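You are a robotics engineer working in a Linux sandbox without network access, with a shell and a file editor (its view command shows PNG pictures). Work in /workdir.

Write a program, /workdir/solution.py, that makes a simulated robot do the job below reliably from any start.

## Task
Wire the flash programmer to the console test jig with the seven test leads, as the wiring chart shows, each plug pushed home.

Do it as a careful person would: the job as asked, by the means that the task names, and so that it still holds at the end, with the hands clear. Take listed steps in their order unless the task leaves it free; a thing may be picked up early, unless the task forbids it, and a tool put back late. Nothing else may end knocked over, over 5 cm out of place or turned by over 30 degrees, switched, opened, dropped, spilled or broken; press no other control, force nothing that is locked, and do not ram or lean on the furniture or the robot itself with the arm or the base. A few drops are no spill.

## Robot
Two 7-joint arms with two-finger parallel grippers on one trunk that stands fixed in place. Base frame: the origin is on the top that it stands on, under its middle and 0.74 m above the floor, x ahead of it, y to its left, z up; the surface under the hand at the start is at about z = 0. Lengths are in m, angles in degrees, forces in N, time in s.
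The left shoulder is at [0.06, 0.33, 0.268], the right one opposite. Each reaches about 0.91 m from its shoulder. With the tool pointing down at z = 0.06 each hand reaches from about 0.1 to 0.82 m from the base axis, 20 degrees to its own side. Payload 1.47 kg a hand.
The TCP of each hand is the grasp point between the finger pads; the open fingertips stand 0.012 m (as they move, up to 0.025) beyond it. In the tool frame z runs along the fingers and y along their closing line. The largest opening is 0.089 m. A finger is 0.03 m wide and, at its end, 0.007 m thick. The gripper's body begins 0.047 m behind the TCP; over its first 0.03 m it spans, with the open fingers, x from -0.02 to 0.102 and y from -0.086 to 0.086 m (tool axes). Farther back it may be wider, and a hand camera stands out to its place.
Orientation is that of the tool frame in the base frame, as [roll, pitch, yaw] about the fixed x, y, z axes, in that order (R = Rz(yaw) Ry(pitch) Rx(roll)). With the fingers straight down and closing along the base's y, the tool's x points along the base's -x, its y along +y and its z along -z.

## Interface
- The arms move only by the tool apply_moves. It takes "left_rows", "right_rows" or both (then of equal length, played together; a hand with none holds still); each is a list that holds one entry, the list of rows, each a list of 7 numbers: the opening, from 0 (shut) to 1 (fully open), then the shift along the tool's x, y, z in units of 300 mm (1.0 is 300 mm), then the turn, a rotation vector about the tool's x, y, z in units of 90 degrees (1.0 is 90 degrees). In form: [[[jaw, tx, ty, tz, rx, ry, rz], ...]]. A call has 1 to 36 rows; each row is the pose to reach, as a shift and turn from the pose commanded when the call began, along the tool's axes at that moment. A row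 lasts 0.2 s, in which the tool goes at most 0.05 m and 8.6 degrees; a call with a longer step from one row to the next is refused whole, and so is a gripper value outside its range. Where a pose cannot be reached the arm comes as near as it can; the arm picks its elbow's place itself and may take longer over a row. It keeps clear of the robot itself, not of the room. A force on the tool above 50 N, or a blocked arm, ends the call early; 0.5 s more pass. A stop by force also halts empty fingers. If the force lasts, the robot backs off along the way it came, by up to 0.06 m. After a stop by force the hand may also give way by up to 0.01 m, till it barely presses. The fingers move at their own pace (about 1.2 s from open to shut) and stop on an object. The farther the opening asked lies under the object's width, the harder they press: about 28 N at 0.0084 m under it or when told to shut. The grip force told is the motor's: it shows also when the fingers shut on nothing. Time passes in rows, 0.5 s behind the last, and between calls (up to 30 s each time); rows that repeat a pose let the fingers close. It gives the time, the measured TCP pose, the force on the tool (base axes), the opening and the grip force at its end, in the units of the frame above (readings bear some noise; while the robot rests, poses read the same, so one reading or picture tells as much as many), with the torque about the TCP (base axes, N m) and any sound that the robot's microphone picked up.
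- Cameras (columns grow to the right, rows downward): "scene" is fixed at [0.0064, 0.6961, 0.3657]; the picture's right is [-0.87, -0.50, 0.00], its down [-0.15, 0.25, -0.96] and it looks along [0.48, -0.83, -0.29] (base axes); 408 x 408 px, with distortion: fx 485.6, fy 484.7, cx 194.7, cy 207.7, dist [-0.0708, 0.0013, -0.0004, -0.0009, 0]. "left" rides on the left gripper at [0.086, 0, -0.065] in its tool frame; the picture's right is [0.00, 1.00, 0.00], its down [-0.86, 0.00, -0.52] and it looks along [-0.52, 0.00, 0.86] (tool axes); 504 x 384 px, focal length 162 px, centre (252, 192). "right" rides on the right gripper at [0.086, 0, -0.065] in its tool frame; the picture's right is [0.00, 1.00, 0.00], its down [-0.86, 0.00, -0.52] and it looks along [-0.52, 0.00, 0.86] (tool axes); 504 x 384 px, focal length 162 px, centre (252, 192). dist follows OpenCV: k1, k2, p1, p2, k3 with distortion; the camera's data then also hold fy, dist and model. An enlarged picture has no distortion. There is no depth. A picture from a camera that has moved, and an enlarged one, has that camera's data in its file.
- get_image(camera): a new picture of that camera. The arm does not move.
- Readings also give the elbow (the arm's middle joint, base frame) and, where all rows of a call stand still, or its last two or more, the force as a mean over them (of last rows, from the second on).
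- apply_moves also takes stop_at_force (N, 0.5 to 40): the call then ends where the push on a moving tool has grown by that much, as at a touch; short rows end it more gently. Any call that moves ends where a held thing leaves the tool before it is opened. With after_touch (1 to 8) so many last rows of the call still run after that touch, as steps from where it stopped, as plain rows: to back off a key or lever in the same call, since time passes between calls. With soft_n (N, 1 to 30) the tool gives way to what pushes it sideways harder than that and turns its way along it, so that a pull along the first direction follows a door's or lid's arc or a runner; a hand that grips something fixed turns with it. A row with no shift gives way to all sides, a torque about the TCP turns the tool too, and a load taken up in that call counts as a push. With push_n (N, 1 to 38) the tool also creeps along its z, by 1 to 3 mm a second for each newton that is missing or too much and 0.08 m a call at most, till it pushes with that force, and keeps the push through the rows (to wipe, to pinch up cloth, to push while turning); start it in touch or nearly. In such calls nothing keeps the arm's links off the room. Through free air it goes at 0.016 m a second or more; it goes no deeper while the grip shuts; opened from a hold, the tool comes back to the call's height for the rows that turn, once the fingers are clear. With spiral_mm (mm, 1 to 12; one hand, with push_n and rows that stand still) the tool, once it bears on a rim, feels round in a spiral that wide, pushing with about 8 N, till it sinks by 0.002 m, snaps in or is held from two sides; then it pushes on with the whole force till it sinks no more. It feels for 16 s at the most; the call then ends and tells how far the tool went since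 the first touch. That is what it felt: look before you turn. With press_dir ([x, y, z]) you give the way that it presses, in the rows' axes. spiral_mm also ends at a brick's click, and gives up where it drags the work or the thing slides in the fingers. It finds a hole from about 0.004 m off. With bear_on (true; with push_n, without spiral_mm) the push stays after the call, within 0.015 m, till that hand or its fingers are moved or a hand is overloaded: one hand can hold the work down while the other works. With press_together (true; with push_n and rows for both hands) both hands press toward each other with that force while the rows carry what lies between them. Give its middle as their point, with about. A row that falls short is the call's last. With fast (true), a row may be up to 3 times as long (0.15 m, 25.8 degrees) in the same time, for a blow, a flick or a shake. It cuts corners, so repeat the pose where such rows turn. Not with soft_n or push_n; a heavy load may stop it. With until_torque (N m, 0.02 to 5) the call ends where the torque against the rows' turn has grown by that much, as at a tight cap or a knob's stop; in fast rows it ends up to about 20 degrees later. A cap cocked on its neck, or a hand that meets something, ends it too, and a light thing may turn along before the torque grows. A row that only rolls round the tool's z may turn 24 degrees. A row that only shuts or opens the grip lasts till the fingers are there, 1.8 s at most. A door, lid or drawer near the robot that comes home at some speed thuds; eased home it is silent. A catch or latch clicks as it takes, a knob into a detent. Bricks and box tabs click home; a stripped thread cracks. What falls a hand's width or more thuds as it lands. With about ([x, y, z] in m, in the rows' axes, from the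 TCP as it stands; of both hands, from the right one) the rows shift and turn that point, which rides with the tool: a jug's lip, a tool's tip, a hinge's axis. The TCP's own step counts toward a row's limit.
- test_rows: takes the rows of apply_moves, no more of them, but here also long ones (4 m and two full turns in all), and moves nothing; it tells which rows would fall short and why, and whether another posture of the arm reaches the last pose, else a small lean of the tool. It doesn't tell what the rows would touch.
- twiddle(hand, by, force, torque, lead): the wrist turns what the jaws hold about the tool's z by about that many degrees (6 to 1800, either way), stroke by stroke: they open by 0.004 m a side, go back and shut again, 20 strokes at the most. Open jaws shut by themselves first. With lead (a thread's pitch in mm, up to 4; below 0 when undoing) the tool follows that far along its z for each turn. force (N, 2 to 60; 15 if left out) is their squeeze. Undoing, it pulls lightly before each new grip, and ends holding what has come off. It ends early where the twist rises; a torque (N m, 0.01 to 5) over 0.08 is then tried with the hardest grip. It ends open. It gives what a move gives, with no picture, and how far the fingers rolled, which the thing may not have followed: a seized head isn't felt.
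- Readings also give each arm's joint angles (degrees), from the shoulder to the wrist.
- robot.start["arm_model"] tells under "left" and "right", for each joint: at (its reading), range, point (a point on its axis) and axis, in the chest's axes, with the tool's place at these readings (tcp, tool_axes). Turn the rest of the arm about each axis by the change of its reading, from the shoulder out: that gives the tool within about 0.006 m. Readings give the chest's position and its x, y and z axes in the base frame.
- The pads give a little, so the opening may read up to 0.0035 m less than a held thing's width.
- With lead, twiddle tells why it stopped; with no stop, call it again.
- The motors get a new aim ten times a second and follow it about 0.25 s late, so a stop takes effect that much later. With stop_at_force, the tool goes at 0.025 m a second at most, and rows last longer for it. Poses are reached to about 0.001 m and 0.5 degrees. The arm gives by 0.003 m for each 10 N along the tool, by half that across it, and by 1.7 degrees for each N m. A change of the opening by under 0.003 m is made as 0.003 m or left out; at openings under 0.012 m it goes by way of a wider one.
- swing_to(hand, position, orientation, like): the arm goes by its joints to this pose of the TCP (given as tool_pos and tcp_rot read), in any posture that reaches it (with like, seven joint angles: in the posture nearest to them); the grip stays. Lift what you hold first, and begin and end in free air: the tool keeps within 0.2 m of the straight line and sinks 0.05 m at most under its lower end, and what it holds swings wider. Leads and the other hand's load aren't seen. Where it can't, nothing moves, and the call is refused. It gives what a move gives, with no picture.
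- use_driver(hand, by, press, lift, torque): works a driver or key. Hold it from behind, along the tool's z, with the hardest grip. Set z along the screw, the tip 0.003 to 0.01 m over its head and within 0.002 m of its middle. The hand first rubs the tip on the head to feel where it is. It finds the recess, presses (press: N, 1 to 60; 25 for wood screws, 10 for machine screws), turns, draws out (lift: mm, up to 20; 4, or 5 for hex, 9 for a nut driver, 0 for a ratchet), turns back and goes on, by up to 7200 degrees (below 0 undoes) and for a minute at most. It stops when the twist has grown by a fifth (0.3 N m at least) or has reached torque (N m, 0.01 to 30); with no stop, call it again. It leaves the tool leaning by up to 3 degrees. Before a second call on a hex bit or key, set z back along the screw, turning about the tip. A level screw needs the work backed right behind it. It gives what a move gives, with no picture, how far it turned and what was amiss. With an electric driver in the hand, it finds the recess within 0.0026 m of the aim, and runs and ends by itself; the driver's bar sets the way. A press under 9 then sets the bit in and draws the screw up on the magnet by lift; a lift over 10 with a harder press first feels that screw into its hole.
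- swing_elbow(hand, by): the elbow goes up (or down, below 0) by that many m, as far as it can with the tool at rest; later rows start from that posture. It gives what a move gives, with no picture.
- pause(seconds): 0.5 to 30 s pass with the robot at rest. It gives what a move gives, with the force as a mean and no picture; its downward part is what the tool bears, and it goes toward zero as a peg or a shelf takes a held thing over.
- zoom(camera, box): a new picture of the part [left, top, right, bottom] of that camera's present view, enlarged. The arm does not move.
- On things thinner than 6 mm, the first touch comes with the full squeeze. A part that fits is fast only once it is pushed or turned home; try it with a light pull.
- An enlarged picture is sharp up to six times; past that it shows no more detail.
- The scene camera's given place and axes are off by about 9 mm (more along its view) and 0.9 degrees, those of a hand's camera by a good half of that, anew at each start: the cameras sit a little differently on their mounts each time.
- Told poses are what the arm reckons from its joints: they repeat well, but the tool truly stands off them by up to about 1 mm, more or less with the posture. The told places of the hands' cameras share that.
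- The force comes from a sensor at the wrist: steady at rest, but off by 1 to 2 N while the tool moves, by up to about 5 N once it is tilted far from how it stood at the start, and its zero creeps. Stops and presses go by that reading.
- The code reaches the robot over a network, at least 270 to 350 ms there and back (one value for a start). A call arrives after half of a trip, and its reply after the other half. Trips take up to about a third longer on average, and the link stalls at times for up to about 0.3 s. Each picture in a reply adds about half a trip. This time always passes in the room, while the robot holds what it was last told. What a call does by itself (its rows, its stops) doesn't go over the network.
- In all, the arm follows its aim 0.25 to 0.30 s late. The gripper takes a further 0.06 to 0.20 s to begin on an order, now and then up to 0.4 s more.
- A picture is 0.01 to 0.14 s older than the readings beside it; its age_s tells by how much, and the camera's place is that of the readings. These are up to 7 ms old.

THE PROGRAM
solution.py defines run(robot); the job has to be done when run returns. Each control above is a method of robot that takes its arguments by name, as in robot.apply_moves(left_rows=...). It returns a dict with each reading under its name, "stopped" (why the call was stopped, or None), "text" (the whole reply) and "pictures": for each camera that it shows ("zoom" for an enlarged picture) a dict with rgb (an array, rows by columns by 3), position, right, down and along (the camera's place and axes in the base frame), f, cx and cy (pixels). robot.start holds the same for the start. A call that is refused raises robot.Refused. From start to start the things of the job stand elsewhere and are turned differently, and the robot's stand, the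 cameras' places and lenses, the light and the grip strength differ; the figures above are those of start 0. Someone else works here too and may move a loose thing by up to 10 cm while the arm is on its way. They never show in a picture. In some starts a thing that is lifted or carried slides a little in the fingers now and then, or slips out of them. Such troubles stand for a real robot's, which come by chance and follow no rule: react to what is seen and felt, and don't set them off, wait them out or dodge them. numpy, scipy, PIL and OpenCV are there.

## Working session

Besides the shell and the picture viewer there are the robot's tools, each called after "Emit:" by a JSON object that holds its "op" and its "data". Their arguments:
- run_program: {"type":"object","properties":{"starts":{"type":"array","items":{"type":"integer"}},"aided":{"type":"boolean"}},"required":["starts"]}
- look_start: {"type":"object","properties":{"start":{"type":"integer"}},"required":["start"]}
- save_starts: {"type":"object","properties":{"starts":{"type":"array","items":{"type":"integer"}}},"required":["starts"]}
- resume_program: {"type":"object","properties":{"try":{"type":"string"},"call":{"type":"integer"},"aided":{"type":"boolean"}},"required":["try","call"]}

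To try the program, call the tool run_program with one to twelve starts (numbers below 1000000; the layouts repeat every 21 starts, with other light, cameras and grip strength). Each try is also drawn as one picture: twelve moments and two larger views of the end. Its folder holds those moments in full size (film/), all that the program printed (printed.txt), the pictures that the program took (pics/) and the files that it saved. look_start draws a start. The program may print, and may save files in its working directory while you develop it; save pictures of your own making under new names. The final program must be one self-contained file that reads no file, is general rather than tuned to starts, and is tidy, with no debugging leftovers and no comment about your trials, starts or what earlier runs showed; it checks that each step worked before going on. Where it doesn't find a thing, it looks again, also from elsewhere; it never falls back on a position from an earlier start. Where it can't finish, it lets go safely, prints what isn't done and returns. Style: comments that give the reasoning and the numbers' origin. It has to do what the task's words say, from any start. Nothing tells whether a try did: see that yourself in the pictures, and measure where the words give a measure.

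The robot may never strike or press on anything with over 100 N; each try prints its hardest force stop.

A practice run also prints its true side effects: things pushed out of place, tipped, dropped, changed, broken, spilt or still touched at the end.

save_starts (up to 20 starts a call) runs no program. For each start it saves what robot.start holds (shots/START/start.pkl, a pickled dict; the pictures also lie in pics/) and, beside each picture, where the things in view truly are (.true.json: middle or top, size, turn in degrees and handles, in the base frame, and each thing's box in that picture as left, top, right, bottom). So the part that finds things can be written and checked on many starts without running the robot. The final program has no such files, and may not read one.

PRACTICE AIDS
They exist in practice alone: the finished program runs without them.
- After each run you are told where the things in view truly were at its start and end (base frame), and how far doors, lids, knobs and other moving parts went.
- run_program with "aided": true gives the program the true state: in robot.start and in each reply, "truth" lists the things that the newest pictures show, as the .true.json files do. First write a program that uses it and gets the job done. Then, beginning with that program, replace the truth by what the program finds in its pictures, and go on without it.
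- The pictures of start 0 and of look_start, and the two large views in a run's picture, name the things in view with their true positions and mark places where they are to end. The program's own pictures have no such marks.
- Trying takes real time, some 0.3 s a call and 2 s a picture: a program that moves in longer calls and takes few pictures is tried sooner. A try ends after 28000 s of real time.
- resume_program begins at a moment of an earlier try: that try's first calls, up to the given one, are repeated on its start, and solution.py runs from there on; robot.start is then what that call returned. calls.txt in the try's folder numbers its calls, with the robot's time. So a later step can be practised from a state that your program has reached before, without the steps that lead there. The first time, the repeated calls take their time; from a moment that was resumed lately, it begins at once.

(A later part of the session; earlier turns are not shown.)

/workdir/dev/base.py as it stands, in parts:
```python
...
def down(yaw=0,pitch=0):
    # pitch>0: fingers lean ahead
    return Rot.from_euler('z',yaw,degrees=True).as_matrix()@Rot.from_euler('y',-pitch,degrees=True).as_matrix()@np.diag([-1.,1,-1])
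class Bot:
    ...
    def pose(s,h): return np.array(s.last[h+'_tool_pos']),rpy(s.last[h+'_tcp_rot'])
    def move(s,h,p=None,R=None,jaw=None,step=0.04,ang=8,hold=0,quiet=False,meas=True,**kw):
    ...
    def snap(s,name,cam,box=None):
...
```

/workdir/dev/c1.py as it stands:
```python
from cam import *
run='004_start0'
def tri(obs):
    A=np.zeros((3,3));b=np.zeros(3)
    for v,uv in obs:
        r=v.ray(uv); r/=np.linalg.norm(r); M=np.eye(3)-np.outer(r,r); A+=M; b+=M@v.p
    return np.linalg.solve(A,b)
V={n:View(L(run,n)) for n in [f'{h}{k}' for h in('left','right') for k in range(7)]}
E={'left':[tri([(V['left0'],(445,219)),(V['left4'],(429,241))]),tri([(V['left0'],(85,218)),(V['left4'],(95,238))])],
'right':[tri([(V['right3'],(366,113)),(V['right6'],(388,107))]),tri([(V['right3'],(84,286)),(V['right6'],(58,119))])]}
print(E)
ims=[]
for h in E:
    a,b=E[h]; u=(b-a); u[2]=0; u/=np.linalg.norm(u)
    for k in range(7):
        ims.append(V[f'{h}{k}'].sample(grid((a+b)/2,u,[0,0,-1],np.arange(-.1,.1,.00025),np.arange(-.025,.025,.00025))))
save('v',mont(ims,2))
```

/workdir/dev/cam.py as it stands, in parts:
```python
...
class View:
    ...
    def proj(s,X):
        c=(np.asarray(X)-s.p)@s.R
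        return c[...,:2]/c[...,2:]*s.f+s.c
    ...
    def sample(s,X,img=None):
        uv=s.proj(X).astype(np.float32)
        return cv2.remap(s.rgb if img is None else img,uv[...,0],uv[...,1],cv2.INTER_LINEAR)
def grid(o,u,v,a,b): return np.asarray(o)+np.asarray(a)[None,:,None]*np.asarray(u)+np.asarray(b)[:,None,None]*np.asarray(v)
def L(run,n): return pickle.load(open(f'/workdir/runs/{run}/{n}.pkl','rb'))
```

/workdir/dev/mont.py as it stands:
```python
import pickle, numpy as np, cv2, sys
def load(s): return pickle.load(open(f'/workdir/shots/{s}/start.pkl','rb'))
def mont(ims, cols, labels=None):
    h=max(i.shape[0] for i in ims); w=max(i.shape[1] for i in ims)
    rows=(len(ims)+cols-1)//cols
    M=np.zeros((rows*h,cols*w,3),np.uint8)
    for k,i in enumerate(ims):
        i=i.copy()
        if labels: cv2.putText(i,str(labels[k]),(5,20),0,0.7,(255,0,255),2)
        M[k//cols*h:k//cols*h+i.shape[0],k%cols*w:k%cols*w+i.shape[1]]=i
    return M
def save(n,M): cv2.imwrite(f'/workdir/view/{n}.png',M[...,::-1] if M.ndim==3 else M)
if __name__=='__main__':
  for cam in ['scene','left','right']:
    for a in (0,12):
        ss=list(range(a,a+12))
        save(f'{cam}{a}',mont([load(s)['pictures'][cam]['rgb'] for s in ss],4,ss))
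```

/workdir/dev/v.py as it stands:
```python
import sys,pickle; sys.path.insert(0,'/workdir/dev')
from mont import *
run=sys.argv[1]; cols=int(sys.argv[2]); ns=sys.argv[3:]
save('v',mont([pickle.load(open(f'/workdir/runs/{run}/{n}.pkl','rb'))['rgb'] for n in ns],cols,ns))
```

View /workdir/view/v.png

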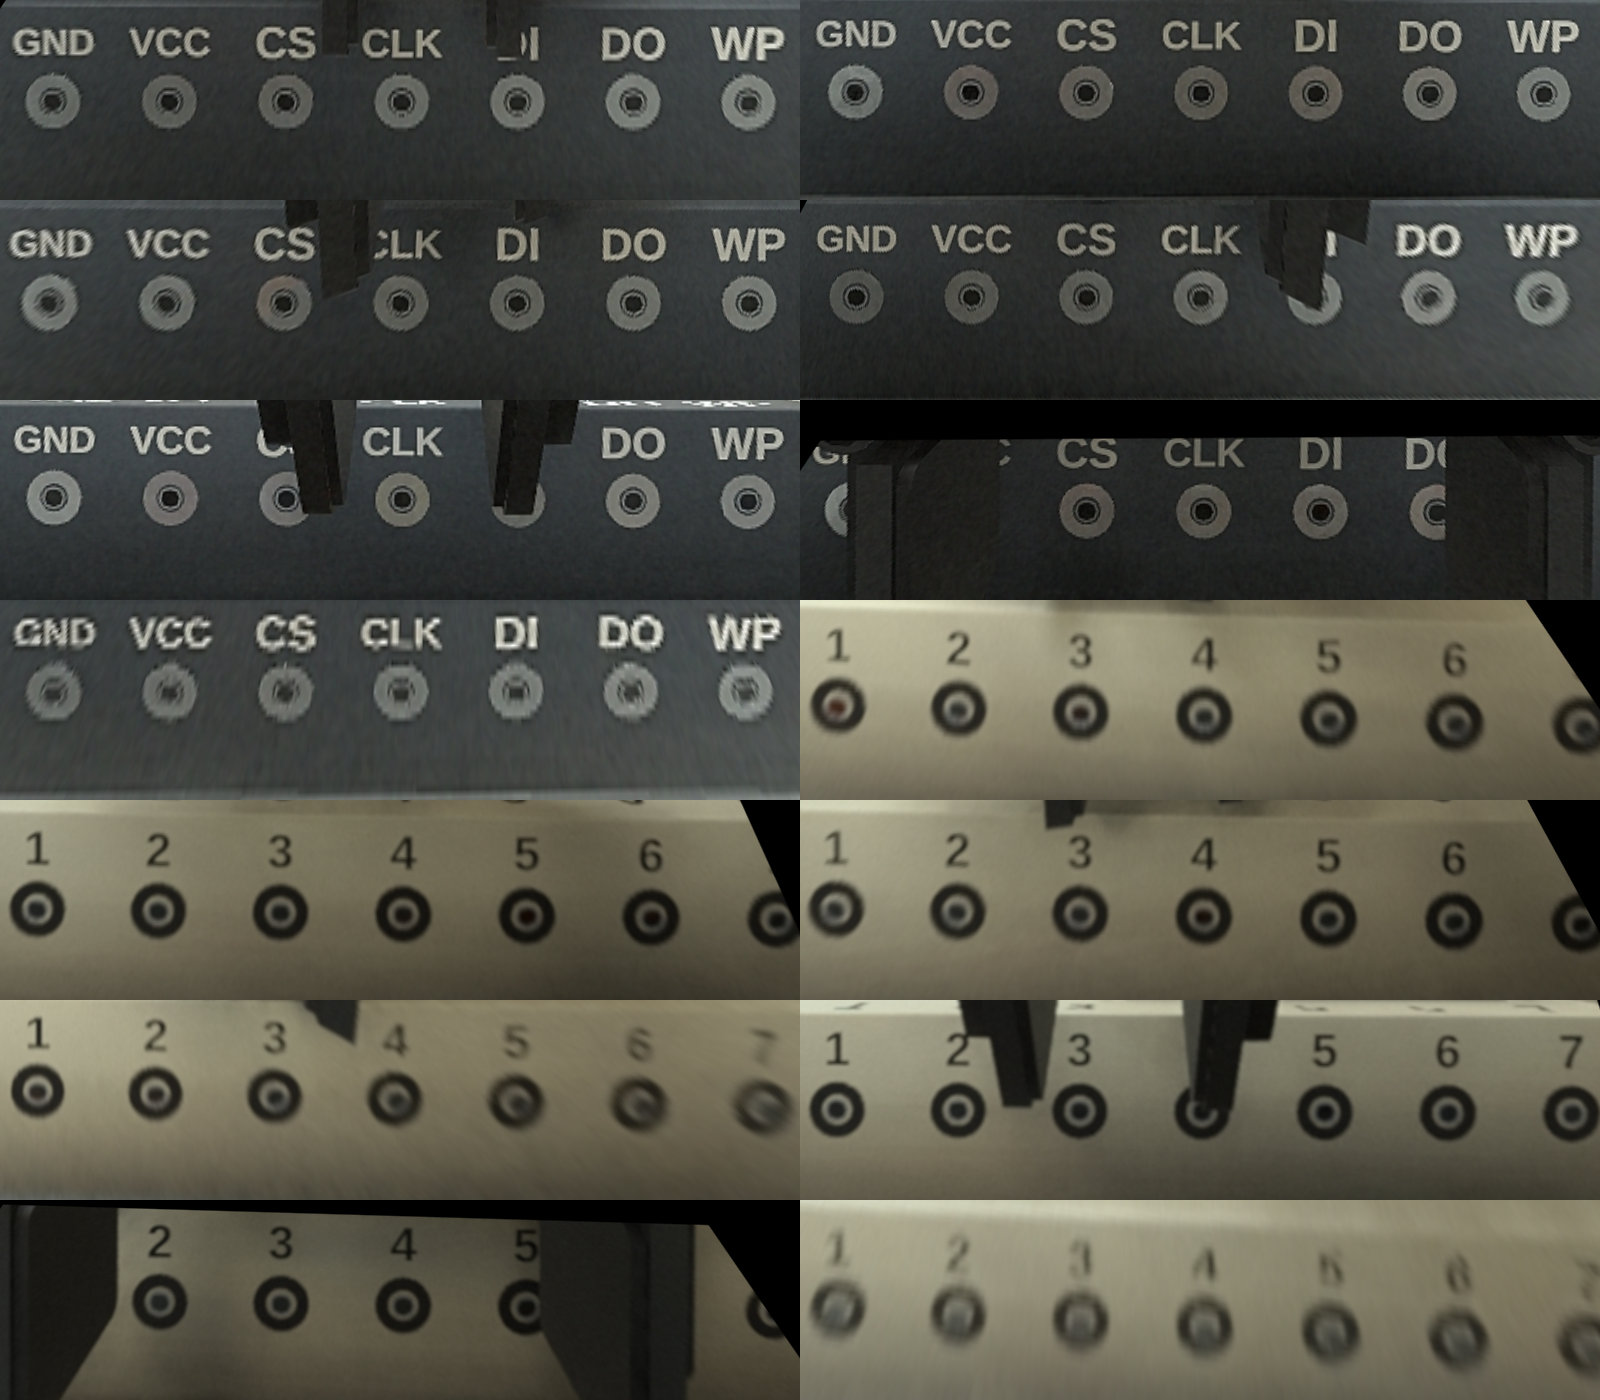

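```bash
cd /workdir; cat >> dev/c1.py <<'E'
S=.00025
def tmpl(kind):
    a=np.arange(-34,35)*S*1000; r=np.hypot(*np.meshgrid(a,a))
    if kind=='left': t=np.interp(r,[0,2,2.2,3.5,3.7,6.9,7.1],[0,0,.5,.5,1,1,0.15])
    else: t=np.interp(r,[0,2,2.2,3.7,3.9,6.9,7.1],[0.1,0.1,.6,.6,0,0,1])
    return cv2.GaussianBlur(t.astype(np.float32),(0,0),1.5)
def sock(x): 
    u=np.array([np.sin(x[3]),-np.cos(x[3]),0]); return x[:3]+np.arange(-3,4)[:,None]*x[4]*u,u
for h in E:
    a,b=E[h]; x=np.r_[(a+b)/2,np.arctan2((b-a)[0],-(b-a)[1]),np.linalg.norm(b-a)/6]; m=np.zeros(7)
    for it in range(3):
        P,u=sock(x); obs=[]
        for k in range(7):
            pic=L(run,f'{h}{k}'); v=View(pic,m)
            for i in range(7):
                g=np.arange(-70,71)*S
                im=v.sample(grid(P[i],u,[0,0,-1],g,g)).mean(2).astype(np.float32)
                r=cv2.matchTemplate(im,tmpl(h),cv2.TM_CCOEFF_NORMED); _,sc,_,(cx,cy)=cv2.minMaxLoc(r[1:-1,1:-1]); cx+=1;cy+=1
                if sc<0.85: continue
                dx=(r[cy,cx-1]-r[cy,cx+1])/(2*(r[cy,cx-1]+r[cy,cx+1]-2*r[cy,cx])); dy=(r[cy-1,cx]-r[cy+1,cx])/(2*(r[cy-1,cx]+r[cy+1,cx]-2*r[cy,cx]))
                obs.append((k,i,v.proj(P[i]+u*(cx+dx-36)*S+np.array([0,0,-1])*(cy+dy-36)*S),sc))
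        pics=[L(run,f'{h}{k}') for k in range(7)]
        for mode in ('free','pitch','pitch+f'):
            def res(y):
                P,_=sock(y[:5]); vs=[View(p,y[5:]) for p in pics]
                return np.r_[np.concatenate([vs[k].proj(P[i])-uv for k,i,uv,_ in obs]),(y[4]-.03)*(1e6 if 'pitch' in mode else 0),y[11]*(1e4 if '+f' in mode else 0)]
            o=least_squares(res,np.r_[x,m],loss='soft_l1',x_scale=.001)
            if it==2: print(h,mode,len(obs),o.x,'rms',np.sqrt(np.mean(o.fun**2)))
        x,m=o.x[:5],o.x[5:]
    rr=o.fun[:-2].reshape(-1,2); ks=np.array([q[0] for q in obs])
    for k in range(7): print(k,rr[ks==k].mean(0),rr[ks==k].std(0),np.round([q[3] for q in obs if q[0]==k],2))
    print(sock(x)[0])
E
python3 dev/c1.py
```

```text
{'left': [array([0.4565, 0.1432, 0.0285]), array([ 0.4554, -0.0302,  0.0278])], 'right': [array([ 0.4151, -0.1254,  0.0318]), array([ 0.4249, -0.3054,  0.0296])]}
left free 41 [ 0.4553  0.055   0.0302  0.0037  0.03   -0.0013 -0.0004 -0.007  -0.0042 -0.0012 -0.0088 -0.0046] rms 0.17594707866345724
left pitch 41 [ 0.4553  0.055   0.0302  0.0037  0.03   -0.0013 -0.0004 -0.007  -0.0042 -0.0012 -0.0088 -0.0047] rms 0.1759485967154165
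left pitch+f 41 [ 0.4553  0.055   0.0302  0.0037  0.03   -0.0013 -0.0003 -0.0077 -0.0041 -0.0012 -0.0088 -0.    ] rms 0.1791858561458865
0 [-0.0756 -0.1664] [0.0503 0.0306] [0.93 0.9  0.9  0.93 0.94 0.94 0.94]
1 [-0.0846 -0.2728] [0.0538 0.0182] [0.92 0.87 0.9  0.89 0.9  0.93 0.92]
2 [-0.0682  0.1964] [0.0594 0.1294] [0.95 0.94 0.92 0.91 0.91 0.91 0.92]
3 [-0.0458  0.2894] [0.1278 0.0413] [0.89 0.92 0.93 0.95 0.95]
4 [0.0434 0.0804] [0.1391 0.0712] [0.93 0.89 0.91 0.93 0.92]
5 [ 0.0672 -0.1881] [0.0756 0.0233] [0.92 0.92 0.92]
6 [0.2371 0.0821] [0.1333 0.0451] [0.93 0.94 0.94 0.94 0.93 0.94 0.94]
[[ 0.455   0.145   0.0302]
 [ 0.4551  0.115   0.0302]
 [ 0.4552  0.085   0.0302]
 [ 0.4553  0.055   0.0302]
 [ 0.4555  0.025   0.0302]
 [ 0.4556 -0.005   0.0302]
 [ 0.4557 -0.035   0.0302]]
right free 41 [ 0.4208 -0.2195  0.0291  0.0377  0.03   -0.003   0.0014  0.0041 -0.0018 -0.0052  0.0006 -0.007 ] rms 0.3023891486749593
right pitch 41 [ 0.4208 -0.2195  0.0291  0.0375  0.03   -0.0029  0.0013  0.0041 -0.002  -0.0055  0.0007 -0.0073] rms 0.3039974927853714
right pitch+f 41 [ 0.4209 -0.2194  0.029   0.0371  0.03   -0.0027  0.0014  0.0031 -0.0015 -0.0066  0.0009 -0.    ] rms 0.3098972876159019
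0 [0.0888 0.509 ] [0.1345 0.0422] [0.95 0.95 0.95 0.95 0.95 0.95]
1 [-0.2702 -0.1494] [0.0785 0.0739] [0.96 0.96 0.96 0.96 0.94 0.94]
2 [ 0.0591 -0.2245] [0.1855 0.0664] [0.95 0.96 0.96 0.96 0.96 0.96]
3 [ 0.0865 -0.0497] [0.1481 0.0868] [0.96 0.95 0.96 0.95 0.93 0.93 0.89]
4 [-0.4646  0.3041] [0.1358 0.076 ] [0.95 0.95 0.94 0.94 0.94 0.94]
5 [-0.0515 -0.4772] [0.1132 0.049 ] [0.95 0.97 0.97]
6 [ 0.5138 -0.0508] [0.1796 0.0826] [0.91 0.89 0.9  0.9  0.91 0.89 0.9 ]
[[ 0.4175 -0.1295  0.029 ]
 [ 0.4186 -0.1595  0.029 ]
 [ 0.4197 -0.1895  0.029 ]
 [ 0.4209 -0.2194  0.029 ]
 [ 0.422  -0.2494  0.029 ]
 [ 0.4231 -0.2794  0.029 ]
 [ 0.4242 -0.3094  0.029 ]]
```

```bash
cd /workdir; tail -8 runs/004_start0/calls.txt; cat dev/base.py > solution.py; cat >> solution.py <<'E'
def run(robot):
    b=Bot(robot); h='left'
    def extra(r): print('   ',[l for l in r['text'].split('\n') if not l.startswith(('left_','right_','chest','time','left joints'))], r.get('left_mean force'), r['left_ft_torque'])
    b.move(h,[0.42,0.085,0.0509],down(0),jaw=0,hold=2)
    b.snap('i0',h,[189,180,315,276])
    for x in np.arange(0.426,0.4461,0.002):
        r=b.move(h,[x,0.085,0.0509],down(0),hold=2,meas=False); extra(r)
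        if r['left_wrist_force'][0]<-30: break
    b.snap('i1',h,[189,180,315,276])
    b.snap('i2','scene',[70,200,200,330])
    x=b.cmd[h][0][0]
    for k in range(1,6):
        r=b.move(h,[x-0.001*k,0.085,0.0509],down(0),hold=2,meas=False); extra(r)
        if r['left_wrist_force'][0]>2: break
    r=b.move(h,jaw=0.22,meas=False); extra(r)
    r=b.move(h,[0.44,0.05,0.1],down(0,25)); extra(r)
    b.snap('i3',h,[126,96,378,288])
    b.snap('i4','scene',[70,200,200,330])
    b.snap('i5',h)
E
```

```text
39 59.7 s zoom
40 61.3 s apply_moves
41 61.6 s zoom
42 62.8 s apply_moves
43 66.5 s apply_moves
44 66.9 s zoom
45 67.4 s get_image
46 67.9 s zoom
```

Emit:
{"op": "resume_program", "data": {"try": "004_start0", "call": 43}}

```text
start 0: the program ran to its end; ended at 98 s after 25 calls; force stops 0; side effects: none; picture: runs/005_start0/film.png
truly, at the start (base frame, m): black test lead middle [0.336, -0.068, 0.002]; black test plug middle [0.335, 0.162, 0.006], turned 96.0 degrees; black test plug middle [0.335, -0.298, 0.006], turned 73.0 degrees; red test lead middle [0.223, 0.019, 0.003]; red test plug middle [0.285, 0.241, 0.006], turned 34.0 degrees; orange test lead middle [0.4, -0.096, 0.002]; orange test plug middle [0.407, 0.134, 0.006], turned 85.0 degrees; orange test plug middle [0.392, -0.326, 0.006], turned 99.0 degrees; yellow test lead middle [0.286, -0.173, 0.002]; yellow test plug middle [0.317, 0.055, 0.006], turned 61.0 degrees; yellow test plug middle [0.256, -0.401, 0.006], turned 83.0 degrees; green test lead middle [0.201, -0.125, 0.002]; green test plug middle [0.21, 0.101, 0.006], turned 106.0 degrees; blue test lead middle [0.366, -0.102, 0.002]; blue test plug middle [0.368, 0.128, 0.006], turned 102.0 degrees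; blue test plug middle [0.363, -0.332, 0.006], turned 83.0 degrees
truly, at the end (base frame, m): black test lead middle [0.336, -0.068, 0.002]; black test plug middle [0.335, 0.162, 0.006], turned 96.0 degrees; black test plug middle [0.335, -0.298, 0.006], turned 73.0 degrees; red test lead middle [0.223, 0.019, 0.003]; red test plug middle [0.285, 0.241, 0.006], turned 34.0 degrees; orange test lead middle [0.38, -0.096, 0.008]; orange test plug middle [0.446, 0.083, 0.03], turned -90.0 degrees; orange test plug middle [0.392, -0.323, 0.006], turned -122.0 degrees; yellow test lead middle [0.286, -0.173, 0.002]; yellow test plug middle [0.317, 0.055, 0.006], turned 61.0 degrees; yellow test plug middle [0.256, -0.401, 0.006], turned 83.0 degrees; green test lead middle [0.201, -0.125, 0.002]; green test plug middle [0.21, 0.101, 0.006], turned 106.0 degrees; green test plug middle [0.199, -0.352, 0.006], turned 89.0 degrees; blue test lead middle [0.366, -0.102, 0.002]; blue test plug middle [0.368, 0.128, 0.006], turned 105.0 degrees
 [0.03, 0.02, 0.01]
left to [0.434  0.085  0.0509] -> [0.4313, 0.0851, 0.0511] [179.8, -0.2, 179.9] F [-5.8, 1.1, 3.0] w 0.0106 None t 75.9 real 3.1 []
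    [] [-5.81, 1.12, 3.05] [0.04, 0.05, 0.03]
left to [0.436  0.085  0.0509] -> [0.4342, 0.0851, 0.0512] [179.8, -0.2, 179.8] F [-4.5, 0.3, 2.3] w 0.0106 None t 77.3 real 3.4 []
    [] [-4.28, 0.22, 2.13] [0.01, 0.04, 0.0]
left to [0.438  0.085  0.0509] -> [0.4347, 0.0851, 0.051] [179.7, -0.3, 179.8] F [-7.3, 1.3, 3.8] w 0.0106 None t 78.8 real 2.9 []
    [] [-6.9, 1.25, 3.67] [0.04, 0.01, 0.03]
left to [0.44   0.085  0.0509] -> [0.4358, 0.0851, 0.0512] [179.6, -0.5, 179.8] F [-10.5, 2.0, 5.7] w 0.0106 None t 80.3 real 4.6 []
    [] [-10.35, 1.92, 5.56] [0.04, 0.06, 0.05]
left to [0.442  0.085  0.0509] -> [0.4363, 0.085, 0.0512] [179.6, -0.6, 179.7] F [-12.9, 1.7, 6.6] w 0.0106 None t 81.8 real 3.1 []
    [] [-12.71, 1.68, 6.52] [0.06, 0.08, 0.05]
left to [0.444  0.085  0.0509] -> [0.4402, 0.085, 0.0512] [179.7, -0.4, 179.8] F [-8.9, 1.3, 4.7] w 0.0106 None t 83.2 real 3.9 []
    ['heard: snap'] [-9.89, 1.51, 4.94] [0.05, 0.04, 0.05]
left to [0.446  0.085  0.0509] -> [0.4403, 0.085, 0.0512] [179.7, -0.4, 179.8] F [-12.6, 2.3, 6.5] w 0.0106 None t 84.7 real 2.9 []
    [] [-12.55, 2.29, 6.6] [0.06, -0.01, 0.09]
left to [0.445  0.085  0.0509] -> [0.4403, 0.085, 0.0512] [179.6, -0.4, 179.8] F [-12.4, 2.4, 6.5] w 0.0106 None t 87.0 real 3.1 []
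    [] [-12.49, 2.29, 6.55] [0.04, 0.0, 0.09]
left to [0.444  0.085  0.0509] -> [0.4403, 0.085, 0.0512] [179.7, -0.3, 179.8] F [-9.5, 0.9, 4.9] w 0.0106 None t 88.6 real 3.4 []
    [] [-9.49, 1.04, 4.81] [0.08, 0.01, 0.07]
left to [0.443  0.085  0.0509] -> [0.4403, 0.085, 0.0512] [179.7, -0.3, 179.8] F [-8.0, 1.6, 4.3] w 0.0106 None t 90.0 real 2.7 []
    [] [-7.91, 1.52, 4.27] [0.06, 0.02, 0.06]
left to [0.442  0.085  0.0509] -> [0.4403, 0.085, 0.0512] [179.8, -0.2, 179.8] F [-5.0, 0.5, 2.6] w 0.0106 None t 91.6 real 3.7 []
    [] [-4.97, 0.43, 2.55] [0.04, 0.03, 0.03]
left to [0.441  0.085  0.0509] -> [0.4402, 0.085, 0.0511] [179.8, -0.2, 179.9] F [-3.4, 0.7, 1.9] w 0.0106 None t 93.0 real 2.5 []
    [] [-3.38, 0.79, 1.88] [0.07, 0.02, 0.03]
left to [0.441  0.085  0.0509] -> [0.4403, 0.085, 0.0511] [179.8, -0.2, 179.9] F [0.1, -0.2, 0.1] w 0.0201 None t 94.9 real 3.8 []
    [] [-0.24, -0.3, 0.17] [0.03, 0.01, 0.0]
left to [0.44 0.05 0.1 ] -> [0.4406, 0.0498, 0.1004] [-179.4, 25.3, -179.6] F [0.8, -0.9, 0.4] w 0.0201 None t 96.5 real 4.0 []
    [] None [0.12, 0.17, 0.09]
```

```bash
cd /workdir; R=$(ls runs | tail -1); echo $R; cat runs/$R/printed.txt | cut -c1-250; python3 dev/v.py $R 3 i0 i1 i2 i3 i4 i5
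```

```text
005_start0
left to [0.42   0.085  0.0509] -> [0.421, 0.0851, 0.0513] [179.9, 0.0, 179.9] F [0.3, -0.3, 0.2] w 0.011 None t 68.0 real 4.2 []
left to [0.426  0.085  0.0509] -> [0.4265, 0.0852, 0.0509] [179.9, 0.0, 179.9] F [0.0, 0.0, 0.0] w 0.011 None t 70.0 real 3.7 []
    [] [0.18, -0.1, -0.04] [0.0, 0.01, 0.0]
left to [0.428  0.085  0.0509] -> [0.4284, 0.0849, 0.0509] [179.9, 0.0, 179.9] F [0.4, 0.1, -0.1] w 0.011 None t 71.5 real 2.7 []
    [] [0.1, -0.11, 0.0] [-0.02, 0.05, -0.02]
left to [0.43   0.085  0.0509] -> [0.4298, 0.0851, 0.051] [179.9, -0.1, 179.9] F [-2.6, 0.5, 1.4] w 0.011 None t 73.0 real 3.8 []
    [] [-2.49, 0.56, 1.36] [0.01, 0.04, 0.0]
left to [0.432  0.085  0.0509] -> [0.4303, 0.0853, 0.0513] [179.8, -0.2, 179.9] F [-4.1, 0.4, 1.8] w 0.0106 None t 74.4 real 3.4 []
    [] [-3.84, 0.52, 1.8] [0.03, 0.02, 0.01]
left to [0.434  0.085  0.0509] -> [0.4313, 0.0851, 0.0511] [179.8, -0.2, 179.9] F [-5.8, 1.1, 3.0] w 0.0106 None t 75.9 real 3.1 []
    [] [-5.81, 1.12, 3.05] [0.04, 0.05, 0.03]
left to [0.436  0.085  0.0509] -> [0.4342, 0.0851, 0.0512] [179.8, -0.2, 179.8] F [-4.5, 0.3, 2.3] w 0.0106 None t 77.3 real 3.4 []
    [] [-4.28, 0.22, 2.13] [0.01, 0.04, 0.0]
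left to [0.438  0.085  0.0509] -> [0.4347, 0.0851, 0.051] [179.7, -0.3, 179.8] F [-7.3, 1.3, 3.8] w 0.0106 None t 78.8 real 2.9 []
    [] [-6.9, 1.25, 3.67] [0.04, 0.01, 0.03]
left to [0.44   0.085  0.0509] -> [0.4358, 0.0851, 0.0512] [179.6, -0.5, 179.8] F [-10.5, 2.0, 5.7] w 0.0106 None t 80.3 real 4.6 []
    [] [-10.35, 1.92, 5.56] [0.04, 0.06, 0.05]
left to [0.442  0.085  0.0509] -> [0.4363, 0.085, 0.0512] [179.6, -0.6, 179.7] F [-12.9, 1.7, 6.6] w 0.0106 None t 81.8 real 3.1 []
    [] [-12.71, 1.68, 6.52] [0.06, 0.08, 0.05]
left to [0.444  0.085  0.0509] -> [0.4402, 0.085, 0.0512] [179.7, -0.4, 179.8] F [-8.9, 1.3, 4.7] w 0.0106 None t 83.2 real 3.9 []
    ['heard: snap'] [-9.89, 1.51, 4.94] [0.05, 0.04, 0.05]
left to [0.446  0.085  0.0509] -> [0.4403, 0.085, 0.0512] [179.7, -0.4, 179.8] F [-12.6, 2.3, 6.5] w 0.0106 None t 84.7 real 2.9 []
    [] [-12.55, 2.29, 6.6] [0.06, -0.01, 0.09]
left to [0.445  0.085  0.0509] -> [0.4403, 0.085, 0.0512] [179.6, -0.4, 179.8] F [-12.4, 2.4, 6.5] w 0.0106 None t 87.0 real 3.1 []
    [] [-12.49, 2.29, 6.55] [0.04, 0.0, 0.09]
left to [0.444  0.085  0.0509] -> [0.4403, 0.085, 0.0512] [179.7, -0.3, 179.8] F [-9.5, 0.9, 4.9] w 0.0106 None t 88.6 real 3.4 []
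    [] [-9.49, 1.04, 4.81] [0.08, 0.01, 0.07]
left to [0.443  0.085  0.0509] -> [0.4403, 0.085, 0.0512] [179.7, -0.3, 179.8] F [-8.0, 1.6, 4.3] w 0.0106 None t 90.0 real 2.7 []
    [] [-7.91, 1.52, 4.27] [0.06, 0.02, 0.06]
left to [0.442  0.085  0.0509] -> [0.4403, 0.085, 0.0512] [179.8, -0.2, 179.8] F [-5.0, 0.5, 2.6] w 0.0106 None t 91.6 real 3.7 []
    [] [-4.97, 0.43, 2.55] [0.04, 0.03, 0.03]
left to [0.441  0.085  0.0509] -> [0.4402, 0.085, 0.0511] [179.8, -0.2, 179.9] F [-3.4, 0.7, 1.9] w 0.0106 None t 93.0 real 2.5 []
    [] [-3.38, 0.79, 1.88] [0.07, 0.02, 0.03]
left to [0.441  0.085  0.0509] -> [0.4403, 0.085, 0.0511] [179.8, -0.2, 179.9] F [0.1, -0.2, 0.1] w 0.0201 None t 94.9 real 3.8 []
    [] [-0.24, -0.3, 0.17] [0.03, 0.01, 0.0]
left to [0.44 0.05 0.1 ] -> [0.4406, 0.0498, 0.1004] [-179.4, 25.3, -179.6] F [0.8, -0.9, 0.4] w 0.0201 None t 96.5 real 4.0 []
    [] None [0.12, 0.17, 0.09]
```

View /workdir/view/v.png

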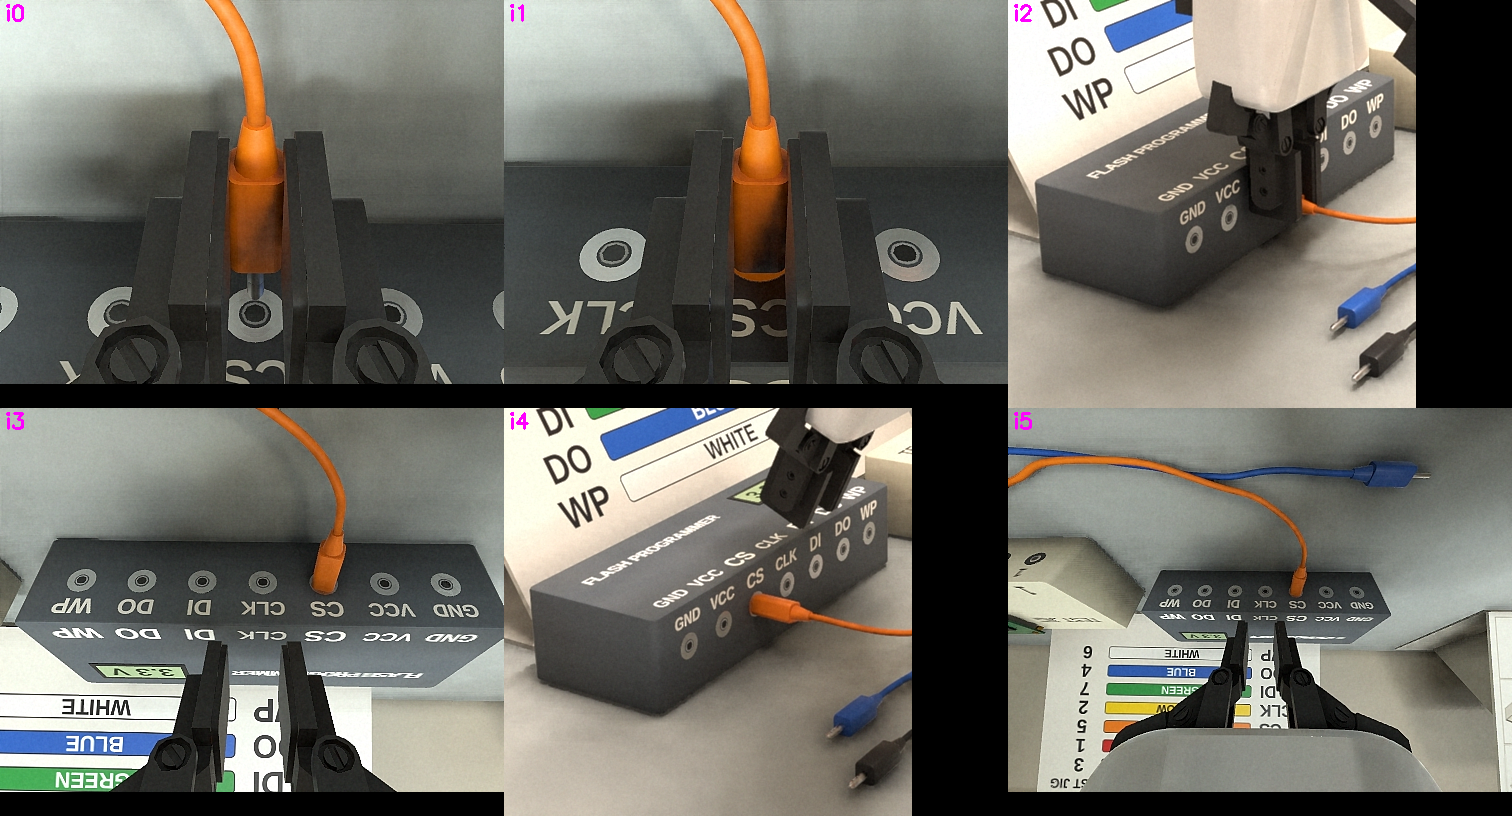

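```bash
cd /workdir; cat dev/base.py > solution.py; cat >> solution.py <<'E'
def run(robot):
    b=Bot(robot); h='left'
    def extra(r): print('   ',[l for l in r['text'].split('\n') if not l.startswith(('left_','right_','chest','time','left joints','right joints'))], r.get('left_mean force'), r['left_ft_torque'])
    b.jaw[h]=0
    b.move(h,[0.40,0.04,0.07],down(0),jaw=0,hold=1)
    b.move('right',[0.40,-0.10,0.07],down(0)@Rot.from_euler('x',-50,degrees=True).as_matrix(),hold=1)
    p=b.snap('j0','right')
    def box(p,X,w):
        d=np.array(X)-p['position']; u=252+162*d@p['right']/(d@p['along']); v=192+162*d@p['down']/(d@p['along'])
        u=np.clip(u,w,504-w); v=np.clip(v,w,384-w)
        return [int(u-w),int(v-w*.76),int(u+w),int(v+w*.76)]
    b.snap('j1','right',box(p,[0.40,0.04,0.055],42))
    b.snap('j2','right',box(p,[0.40,0.04,0.1],100))
    b.move('right',[0.40,-0.2,0.12],down(0),hold=1)
    for dy,dz in [(0,1),(0,2),(0,-1),(0,-2),(1.5,0),(0,3)]:
        y,z=0.085+dy/1000,0.0509+dz/1000
        print('offset',dy,dz)
        b.move(h,[0.423,y,z],down(0),hold=1,quiet=True)
        r=b.move(h,[0.438,y,z],down(0),step=0.002,hold=2); extra(r)
        b.snap(f'k{dy}_{dz}',h,[210,200,294,264])
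        r=b.move(h,[0.423,y,z],down(0),step=0.005,meas=False,quiet=True)
    t=time.time()
    r=b.last=robot.apply_moves(left_rows=[[[0,0,0,0,0,0,0]]*2],push_n=20,spiral_mm=4,press_dir=[-1,0,0]); print(r['text'],time.time()-t)
    b.snap('k',h,[210,200,294,264])
    p,R=b.pose(h); b.cmd[h]=(p,R)
    r=b.move(h,p+[0.012,0,0],step=0.003,hold=2,meas=False); extra(r)
    for dx in (0,-0.003,-0.006,-0.009,-0.012):
        r=b.move(h,p+[dx,0,0],step=0.003,hold=2,meas=False); extra(r)
    b.snap('l',h,[210,200,294,264])
E
```

```text
(no output)
```

Emit:
{"op": "resume_program", "data": {"try": "004_start0", "call": 43}}

```text
start 0: the program ran to its end; ended at 130 s after 39 calls; force stops 1, the hardest at 50 N; side effects: orange lead a is still touched; picture: runs/006_start0/film.png
truly, at the start (base frame, m): black test lead middle [0.336, -0.068, 0.002]; black test plug middle [0.335, 0.162, 0.006], turned 96.0 degrees; black test plug middle [0.335, -0.298, 0.006], turned 73.0 degrees; red test lead middle [0.223, 0.019, 0.003]; red test plug middle [0.285, 0.241, 0.006], turned 34.0 degrees; orange test lead middle [0.4, -0.096, 0.002]; orange test plug middle [0.407, 0.134, 0.006], turned 85.0 degrees; orange test plug middle [0.392, -0.326, 0.006], turned 99.0 degrees; yellow test lead middle [0.286, -0.173, 0.002]; yellow test plug middle [0.317, 0.055, 0.006], turned 61.0 degrees; yellow test plug middle [0.256, -0.401, 0.006], turned 83.0 degrees; green test lead middle [0.201, -0.125, 0.002]; green test plug middle [0.21, 0.101, 0.006], turned 106.0 degrees; blue test lead middle [0.366, -0.102, 0.002]; blue test plug middle [0.368, 0.128, 0.006], turned 102.0 degrees; blue test plug middle [0.363, -0.332, 0.006], turned 83.0 degrees
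truly, at the end (base frame, m): black test lead middle [0.335, -0.068, 0.002]; black test plug middle [0.335, 0.162, 0.006], turned 96.0 degrees; black test plug middle [0.335, -0.298, 0.006], turned 72.0 degrees; red test lead middle [0.223, 0.019, 0.003]; red test plug middle [0.285, 0.241, 0.006], turned 34.0 degrees; orange test lead middle [0.379, -0.088, 0.008]; orange test plug middle [0.446, 0.089, 0.03], turned -15.0 degrees; orange test plug middle [0.392, -0.315, 0.006], turned 17.0 degrees; yellow test lead middle [0.286, -0.173, 0.002]; yellow test plug middle [0.317, 0.055, 0.006], turned 61.0 degrees; yellow test plug middle [0.256, -0.401, 0.006], turned 83.0 degrees; green test lead middle [0.201, -0.125, 0.002]; green test plug middle [0.21, 0.101, 0.006], turned 106.0 degrees; blue test lead middle [0.365, -0.102, 0.002]; blue test plug middle [0.368, 0.128, 0.006], turned 141.0 degrees; blue test plug middle [0.363, -0.332, 0.006], turned 73.0 degrees
, -1.52, -3.68] [-0.02, 0.13, -0.04]
time: 117.4
left_tool_pos: [0.4544, 0.0882, 0.0516]
left_tcp_rot: [179.6, -1.6, 177.7]
left_wrist_force: [0.0, -0.6, -0.8]
left_mean force: [-8.38, 0.59, 0.57]
left_ft_torque: [-0.02, -0.02, -0.06]
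left_grip_width: 0.0106
left_gripper_force: 27.9
left_joint angles: [0.7, 18.8, 30.6, 128.1, -14.7, 38.1, -140.4]
left_elbow: [0.197, 0.3021, 0.5311]
right_tool_pos: [0.4012, -0.1998, 0.1209]
right_tcp_rot: [-179.8, 0.1, 179.9]
right_wrist_force: [-0.3, 0.0, 0.1]
right_mean force: [-0.43, 0.01, 0.21]
right_ft_torque: [0.0, -0.05, 0.0]
right_grip_width: 0.0262
right_gripper_force: 0.0
right_joint angles: [77.8, -18.6, -57.1, 146.7, -22.2, 45.8, -141.9]
right_elbow: [0.089, -0.4039, 0.5551]
left joints allow a turn about the tool's z of: [60.0, -360.0]
the left tool went since the first touch: [0.0229, 0.0029, 0.0003]
chest position: [-0.0001, -0.0001, 0.268]
chest axes: [[1.0, 0.0, 0.0], [0.0, 1.0, 0.0], [0.0, 0.0, 1.0]]
heard: snap
stops so far: 1, the hardest at 50 N
stopped in row 2 (left hand): it sank and bears again, or is held from two sides; the commanded pose is now the measured one 21.413190364837646
left to [0.4664 0.0882 0.0516] -> [0.4546, 0.0882, 0.0518] [179.3, -2.1, 177.2] F [-22.7, 3.6, 12.1] w 0.0106 None t 120.2 real 7.1 []
    ['stops so far: 1, the hardest at 50 N'] [-22.72, 3.55, 12.03] [-0.09, -0.23, -0.15]
left to [0.4544 0.0882 0.0516] -> [0.4544, 0.0881, 0.0516] [179.6, -1.6, 177.9] F [-0.5, -0.6, 0.1] w 0.0106 None t 122.6 real 6.3 []
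    ['stops so far: 1, the hardest at 50 N'] [-0.53, -0.79, 0.04] [-0.02, -0.09, -0.08]
left to [0.4514 0.0882 0.0516] -> [0.4543, 0.0881, 0.0515] [179.7, -1.3, 178.0] F [7.2, -2.4, -3.9] w 0.0106 None t 124.2 real 4.1 []
    ['stops so far: 1, the hardest at 50 N'] [6.93, -2.36, -3.79] [-0.02, -0.06, -0.08]
left to [0.4484 0.0882 0.0516] -> [0.452, 0.0884, 0.0515] [179.7, -1.3, 178.1] F [7.8, -2.3, -3.9] w 0.0106 None t 125.9 real 4.8 []
    ['stops so far: 1, the hardest at 50 N'] [8.06, -2.36, -3.81] [-0.01, -0.12, -0.08]
left to [0.4454 0.0882 0.0516] -> [0.4464, 0.0889, 0.0518] [179.6, -1.6, 178.0] F [2.3, -1.0, -0.6] w 0.0106 None t 127.5 real 4.3 []
    ['stops so far: 1, the hardest at 50 N'] [2.43, -1.11, -0.71] [0.0, -0.04, -0.03]
left to [0.4424 0.0882 0.0516] -> [0.4424, 0.0886, 0.0514] [179.5, -1.7, 178.0] F [0.1, -0.1, 0.0] w 0.0106 None t 129.2 real 4.9 []
    ['heard: pop', 'stops so far: 1, the hardest at 50 N'] [0.08, -0.03, -0.04] [0.01, 0.02, -0.01]
```

```bash
cd /workdir; R=$(ls runs | tail -1); echo $R; cat runs/$R/printed.txt | grep -v '^right_'| cut -c1-350 | head -42; python3 dev/v.py $R 4 j0 j1 j2 k0_1 k0_2 k0_-1 k0_-2 k1.5_0 k0_3 k l
```

```text
006_start0
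left to [0.4  0.04 0.07] -> [0.4005, 0.0398, 0.0699] [-179.9, 0.0, 179.8] F [0.3, -0.1, 0.1] w 0.011 None t 68.0 real 4.6 []
right to [ 0.4  -0.1   0.07] -> [0.4037, -0.1157, 0.0848] [134.5, -0.9, 178.5] F [-1.6, 0.5, 0.6] w 0.0262 stopped in row 8 (right hand): the force on the tool passed its limit at 50 N (the readings are from after the stop); the commanded pose is now the measured one t 70.5 real 6.1 []
right to [ 0.4  -0.2   0.12] -> [0.401, -0.2001, 0.1205] [-179.7, 0.1, 179.8] F [0.0, 0.0, 0.2] w 0.0262 None t 74.2 real 3.8 []
offset 0 1
left to [0.438  0.085  0.0519] -> [0.4346, 0.0851, 0.051] [179.7, -0.1, -179.9] F [-5.4, -0.3, 0.2] w 0.0106 None t 78.5 real 8.2 []
    ['stops so far: 1, the hardest at 50 N'] [-5.48, 0.1, 0.37] [0.01, 0.13, 0.0]
offset 0 2
left to [0.438  0.085  0.0529] -> [0.4348, 0.0849, 0.0512] [-180.0, -0.4, -179.9] F [-6.3, 0.2, 1.0] w 0.0106 None t 84.8 real 8.2 []
    ['stops so far: 1, the hardest at 50 N'] [-6.12, 0.27, 1.08] [0.05, 0.06, 0.01]
offset 0 -1
left to [0.438  0.085  0.0499] -> [0.4274, 0.0852, 0.0497] [179.3, -1.1, 179.7] F [-20.6, 3.5, 9.1] w 0.011 None t 91.0 real 7.1 []
    ['stops so far: 1, the hardest at 50 N'] [-20.68, 3.51, 9.04] [0.12, 0.22, 0.12]
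offset 0 -2
left to [0.438  0.085  0.0489] -> [0.4278, 0.0842, 0.0457] [179.2, -1.1, 179.3] F [-17.9, 0.6, 4.0] w 0.011 None t 97.3 real 7.3 []
    ['stops so far: 1, the hardest at 50 N'] [-17.77, 0.87, 4.26] [0.02, 0.24, 0.01]
offset 1.5 0
left to [0.438  0.0865 0.0509] -> [0.435, 0.0855, 0.0506] [-179.7, -0.3, 179.6] F [-6.1, -2.1, 2.3] w 0.0106 None t 103.5 real 7.9 []
    ['stops so far: 1, the hardest at 50 N'] [-6.09, -2.14, 2.25] [-0.05, 0.09, -0.06]
offset 0 3
left to [0.438  0.085  0.0539] -> [0.4345, 0.0853, 0.0508] [179.9, -0.8, 179.7] F [-3.8, -1.7, -3.6] w 0.0106 None t 109.8 real 8.2 []
    ['stops so far: 1, the hardest at 50 N'] [-3.85, -1.52, -3.68] [-0.02, 0.13, -0.04]
time: 117.4
left_tool_pos: [0.4544, 0.0882, 0.0516]
left_tcp_rot: [179.6, -1.6, 177.7]
left_wrist_force: [0.0, -0.6, -0.8]
left_mean force: [-8.38, 0.59, 0.57]
left_ft_torque: [-0.02, -0.02, -0.06]
left_grip_width: 0.0106
left_gripper_force: 27.9
left_joint angles: [0.7, 18.8, 30.6, 128.1, -14.7, 38.1, -140.4]
left_elbow: [0.197, 0.3021, 0.5311]
left joints allow a turn about the tool's z of: [60.0, -360.0]
the left tool went since the first touch: [0.0229, 0.0029, 0.0003]
chest position: [-0.0001, -0.0001, 0.268]
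chest axes: [[1.0, 0.0, 0.0], [0.0, 1.0, 0.0], [0.0, 0.0, 1.0]]
heard: snap
stops so far: 1, the hardest at 50 N
stopped in row 2 (left hand): it sank and bears again, or is held from two sides; the commanded pose is now the measured one 21.413190364837646
left to [0.4664 0.0882 0.0516] -> [0.4546, 0.0882, 0.0518] [179.3, -2.1, 177.2] F [-22.7, 3.6, 12.1] w 0.0106 None t 120.2 real 7.1 []
    ['stops so far: 1, the hardest at 50 N'] [-22.72, 3.55, 12.03] [-0.09, -0.23, -0.15]
left to [0.4544 0.0882 0.0516] -> [0.4544, 0.0881, 0.0516] [179.6, -1.6, 177.9] F [-0.5, -0.6, 0.1] w 0.0106 None t 122.6 real 6.3 []
    ['stops so far: 1, the hardest at 50 N'] [-0.53, -0.79, 0.04] [-0.02, -0.09, -0.08]
```

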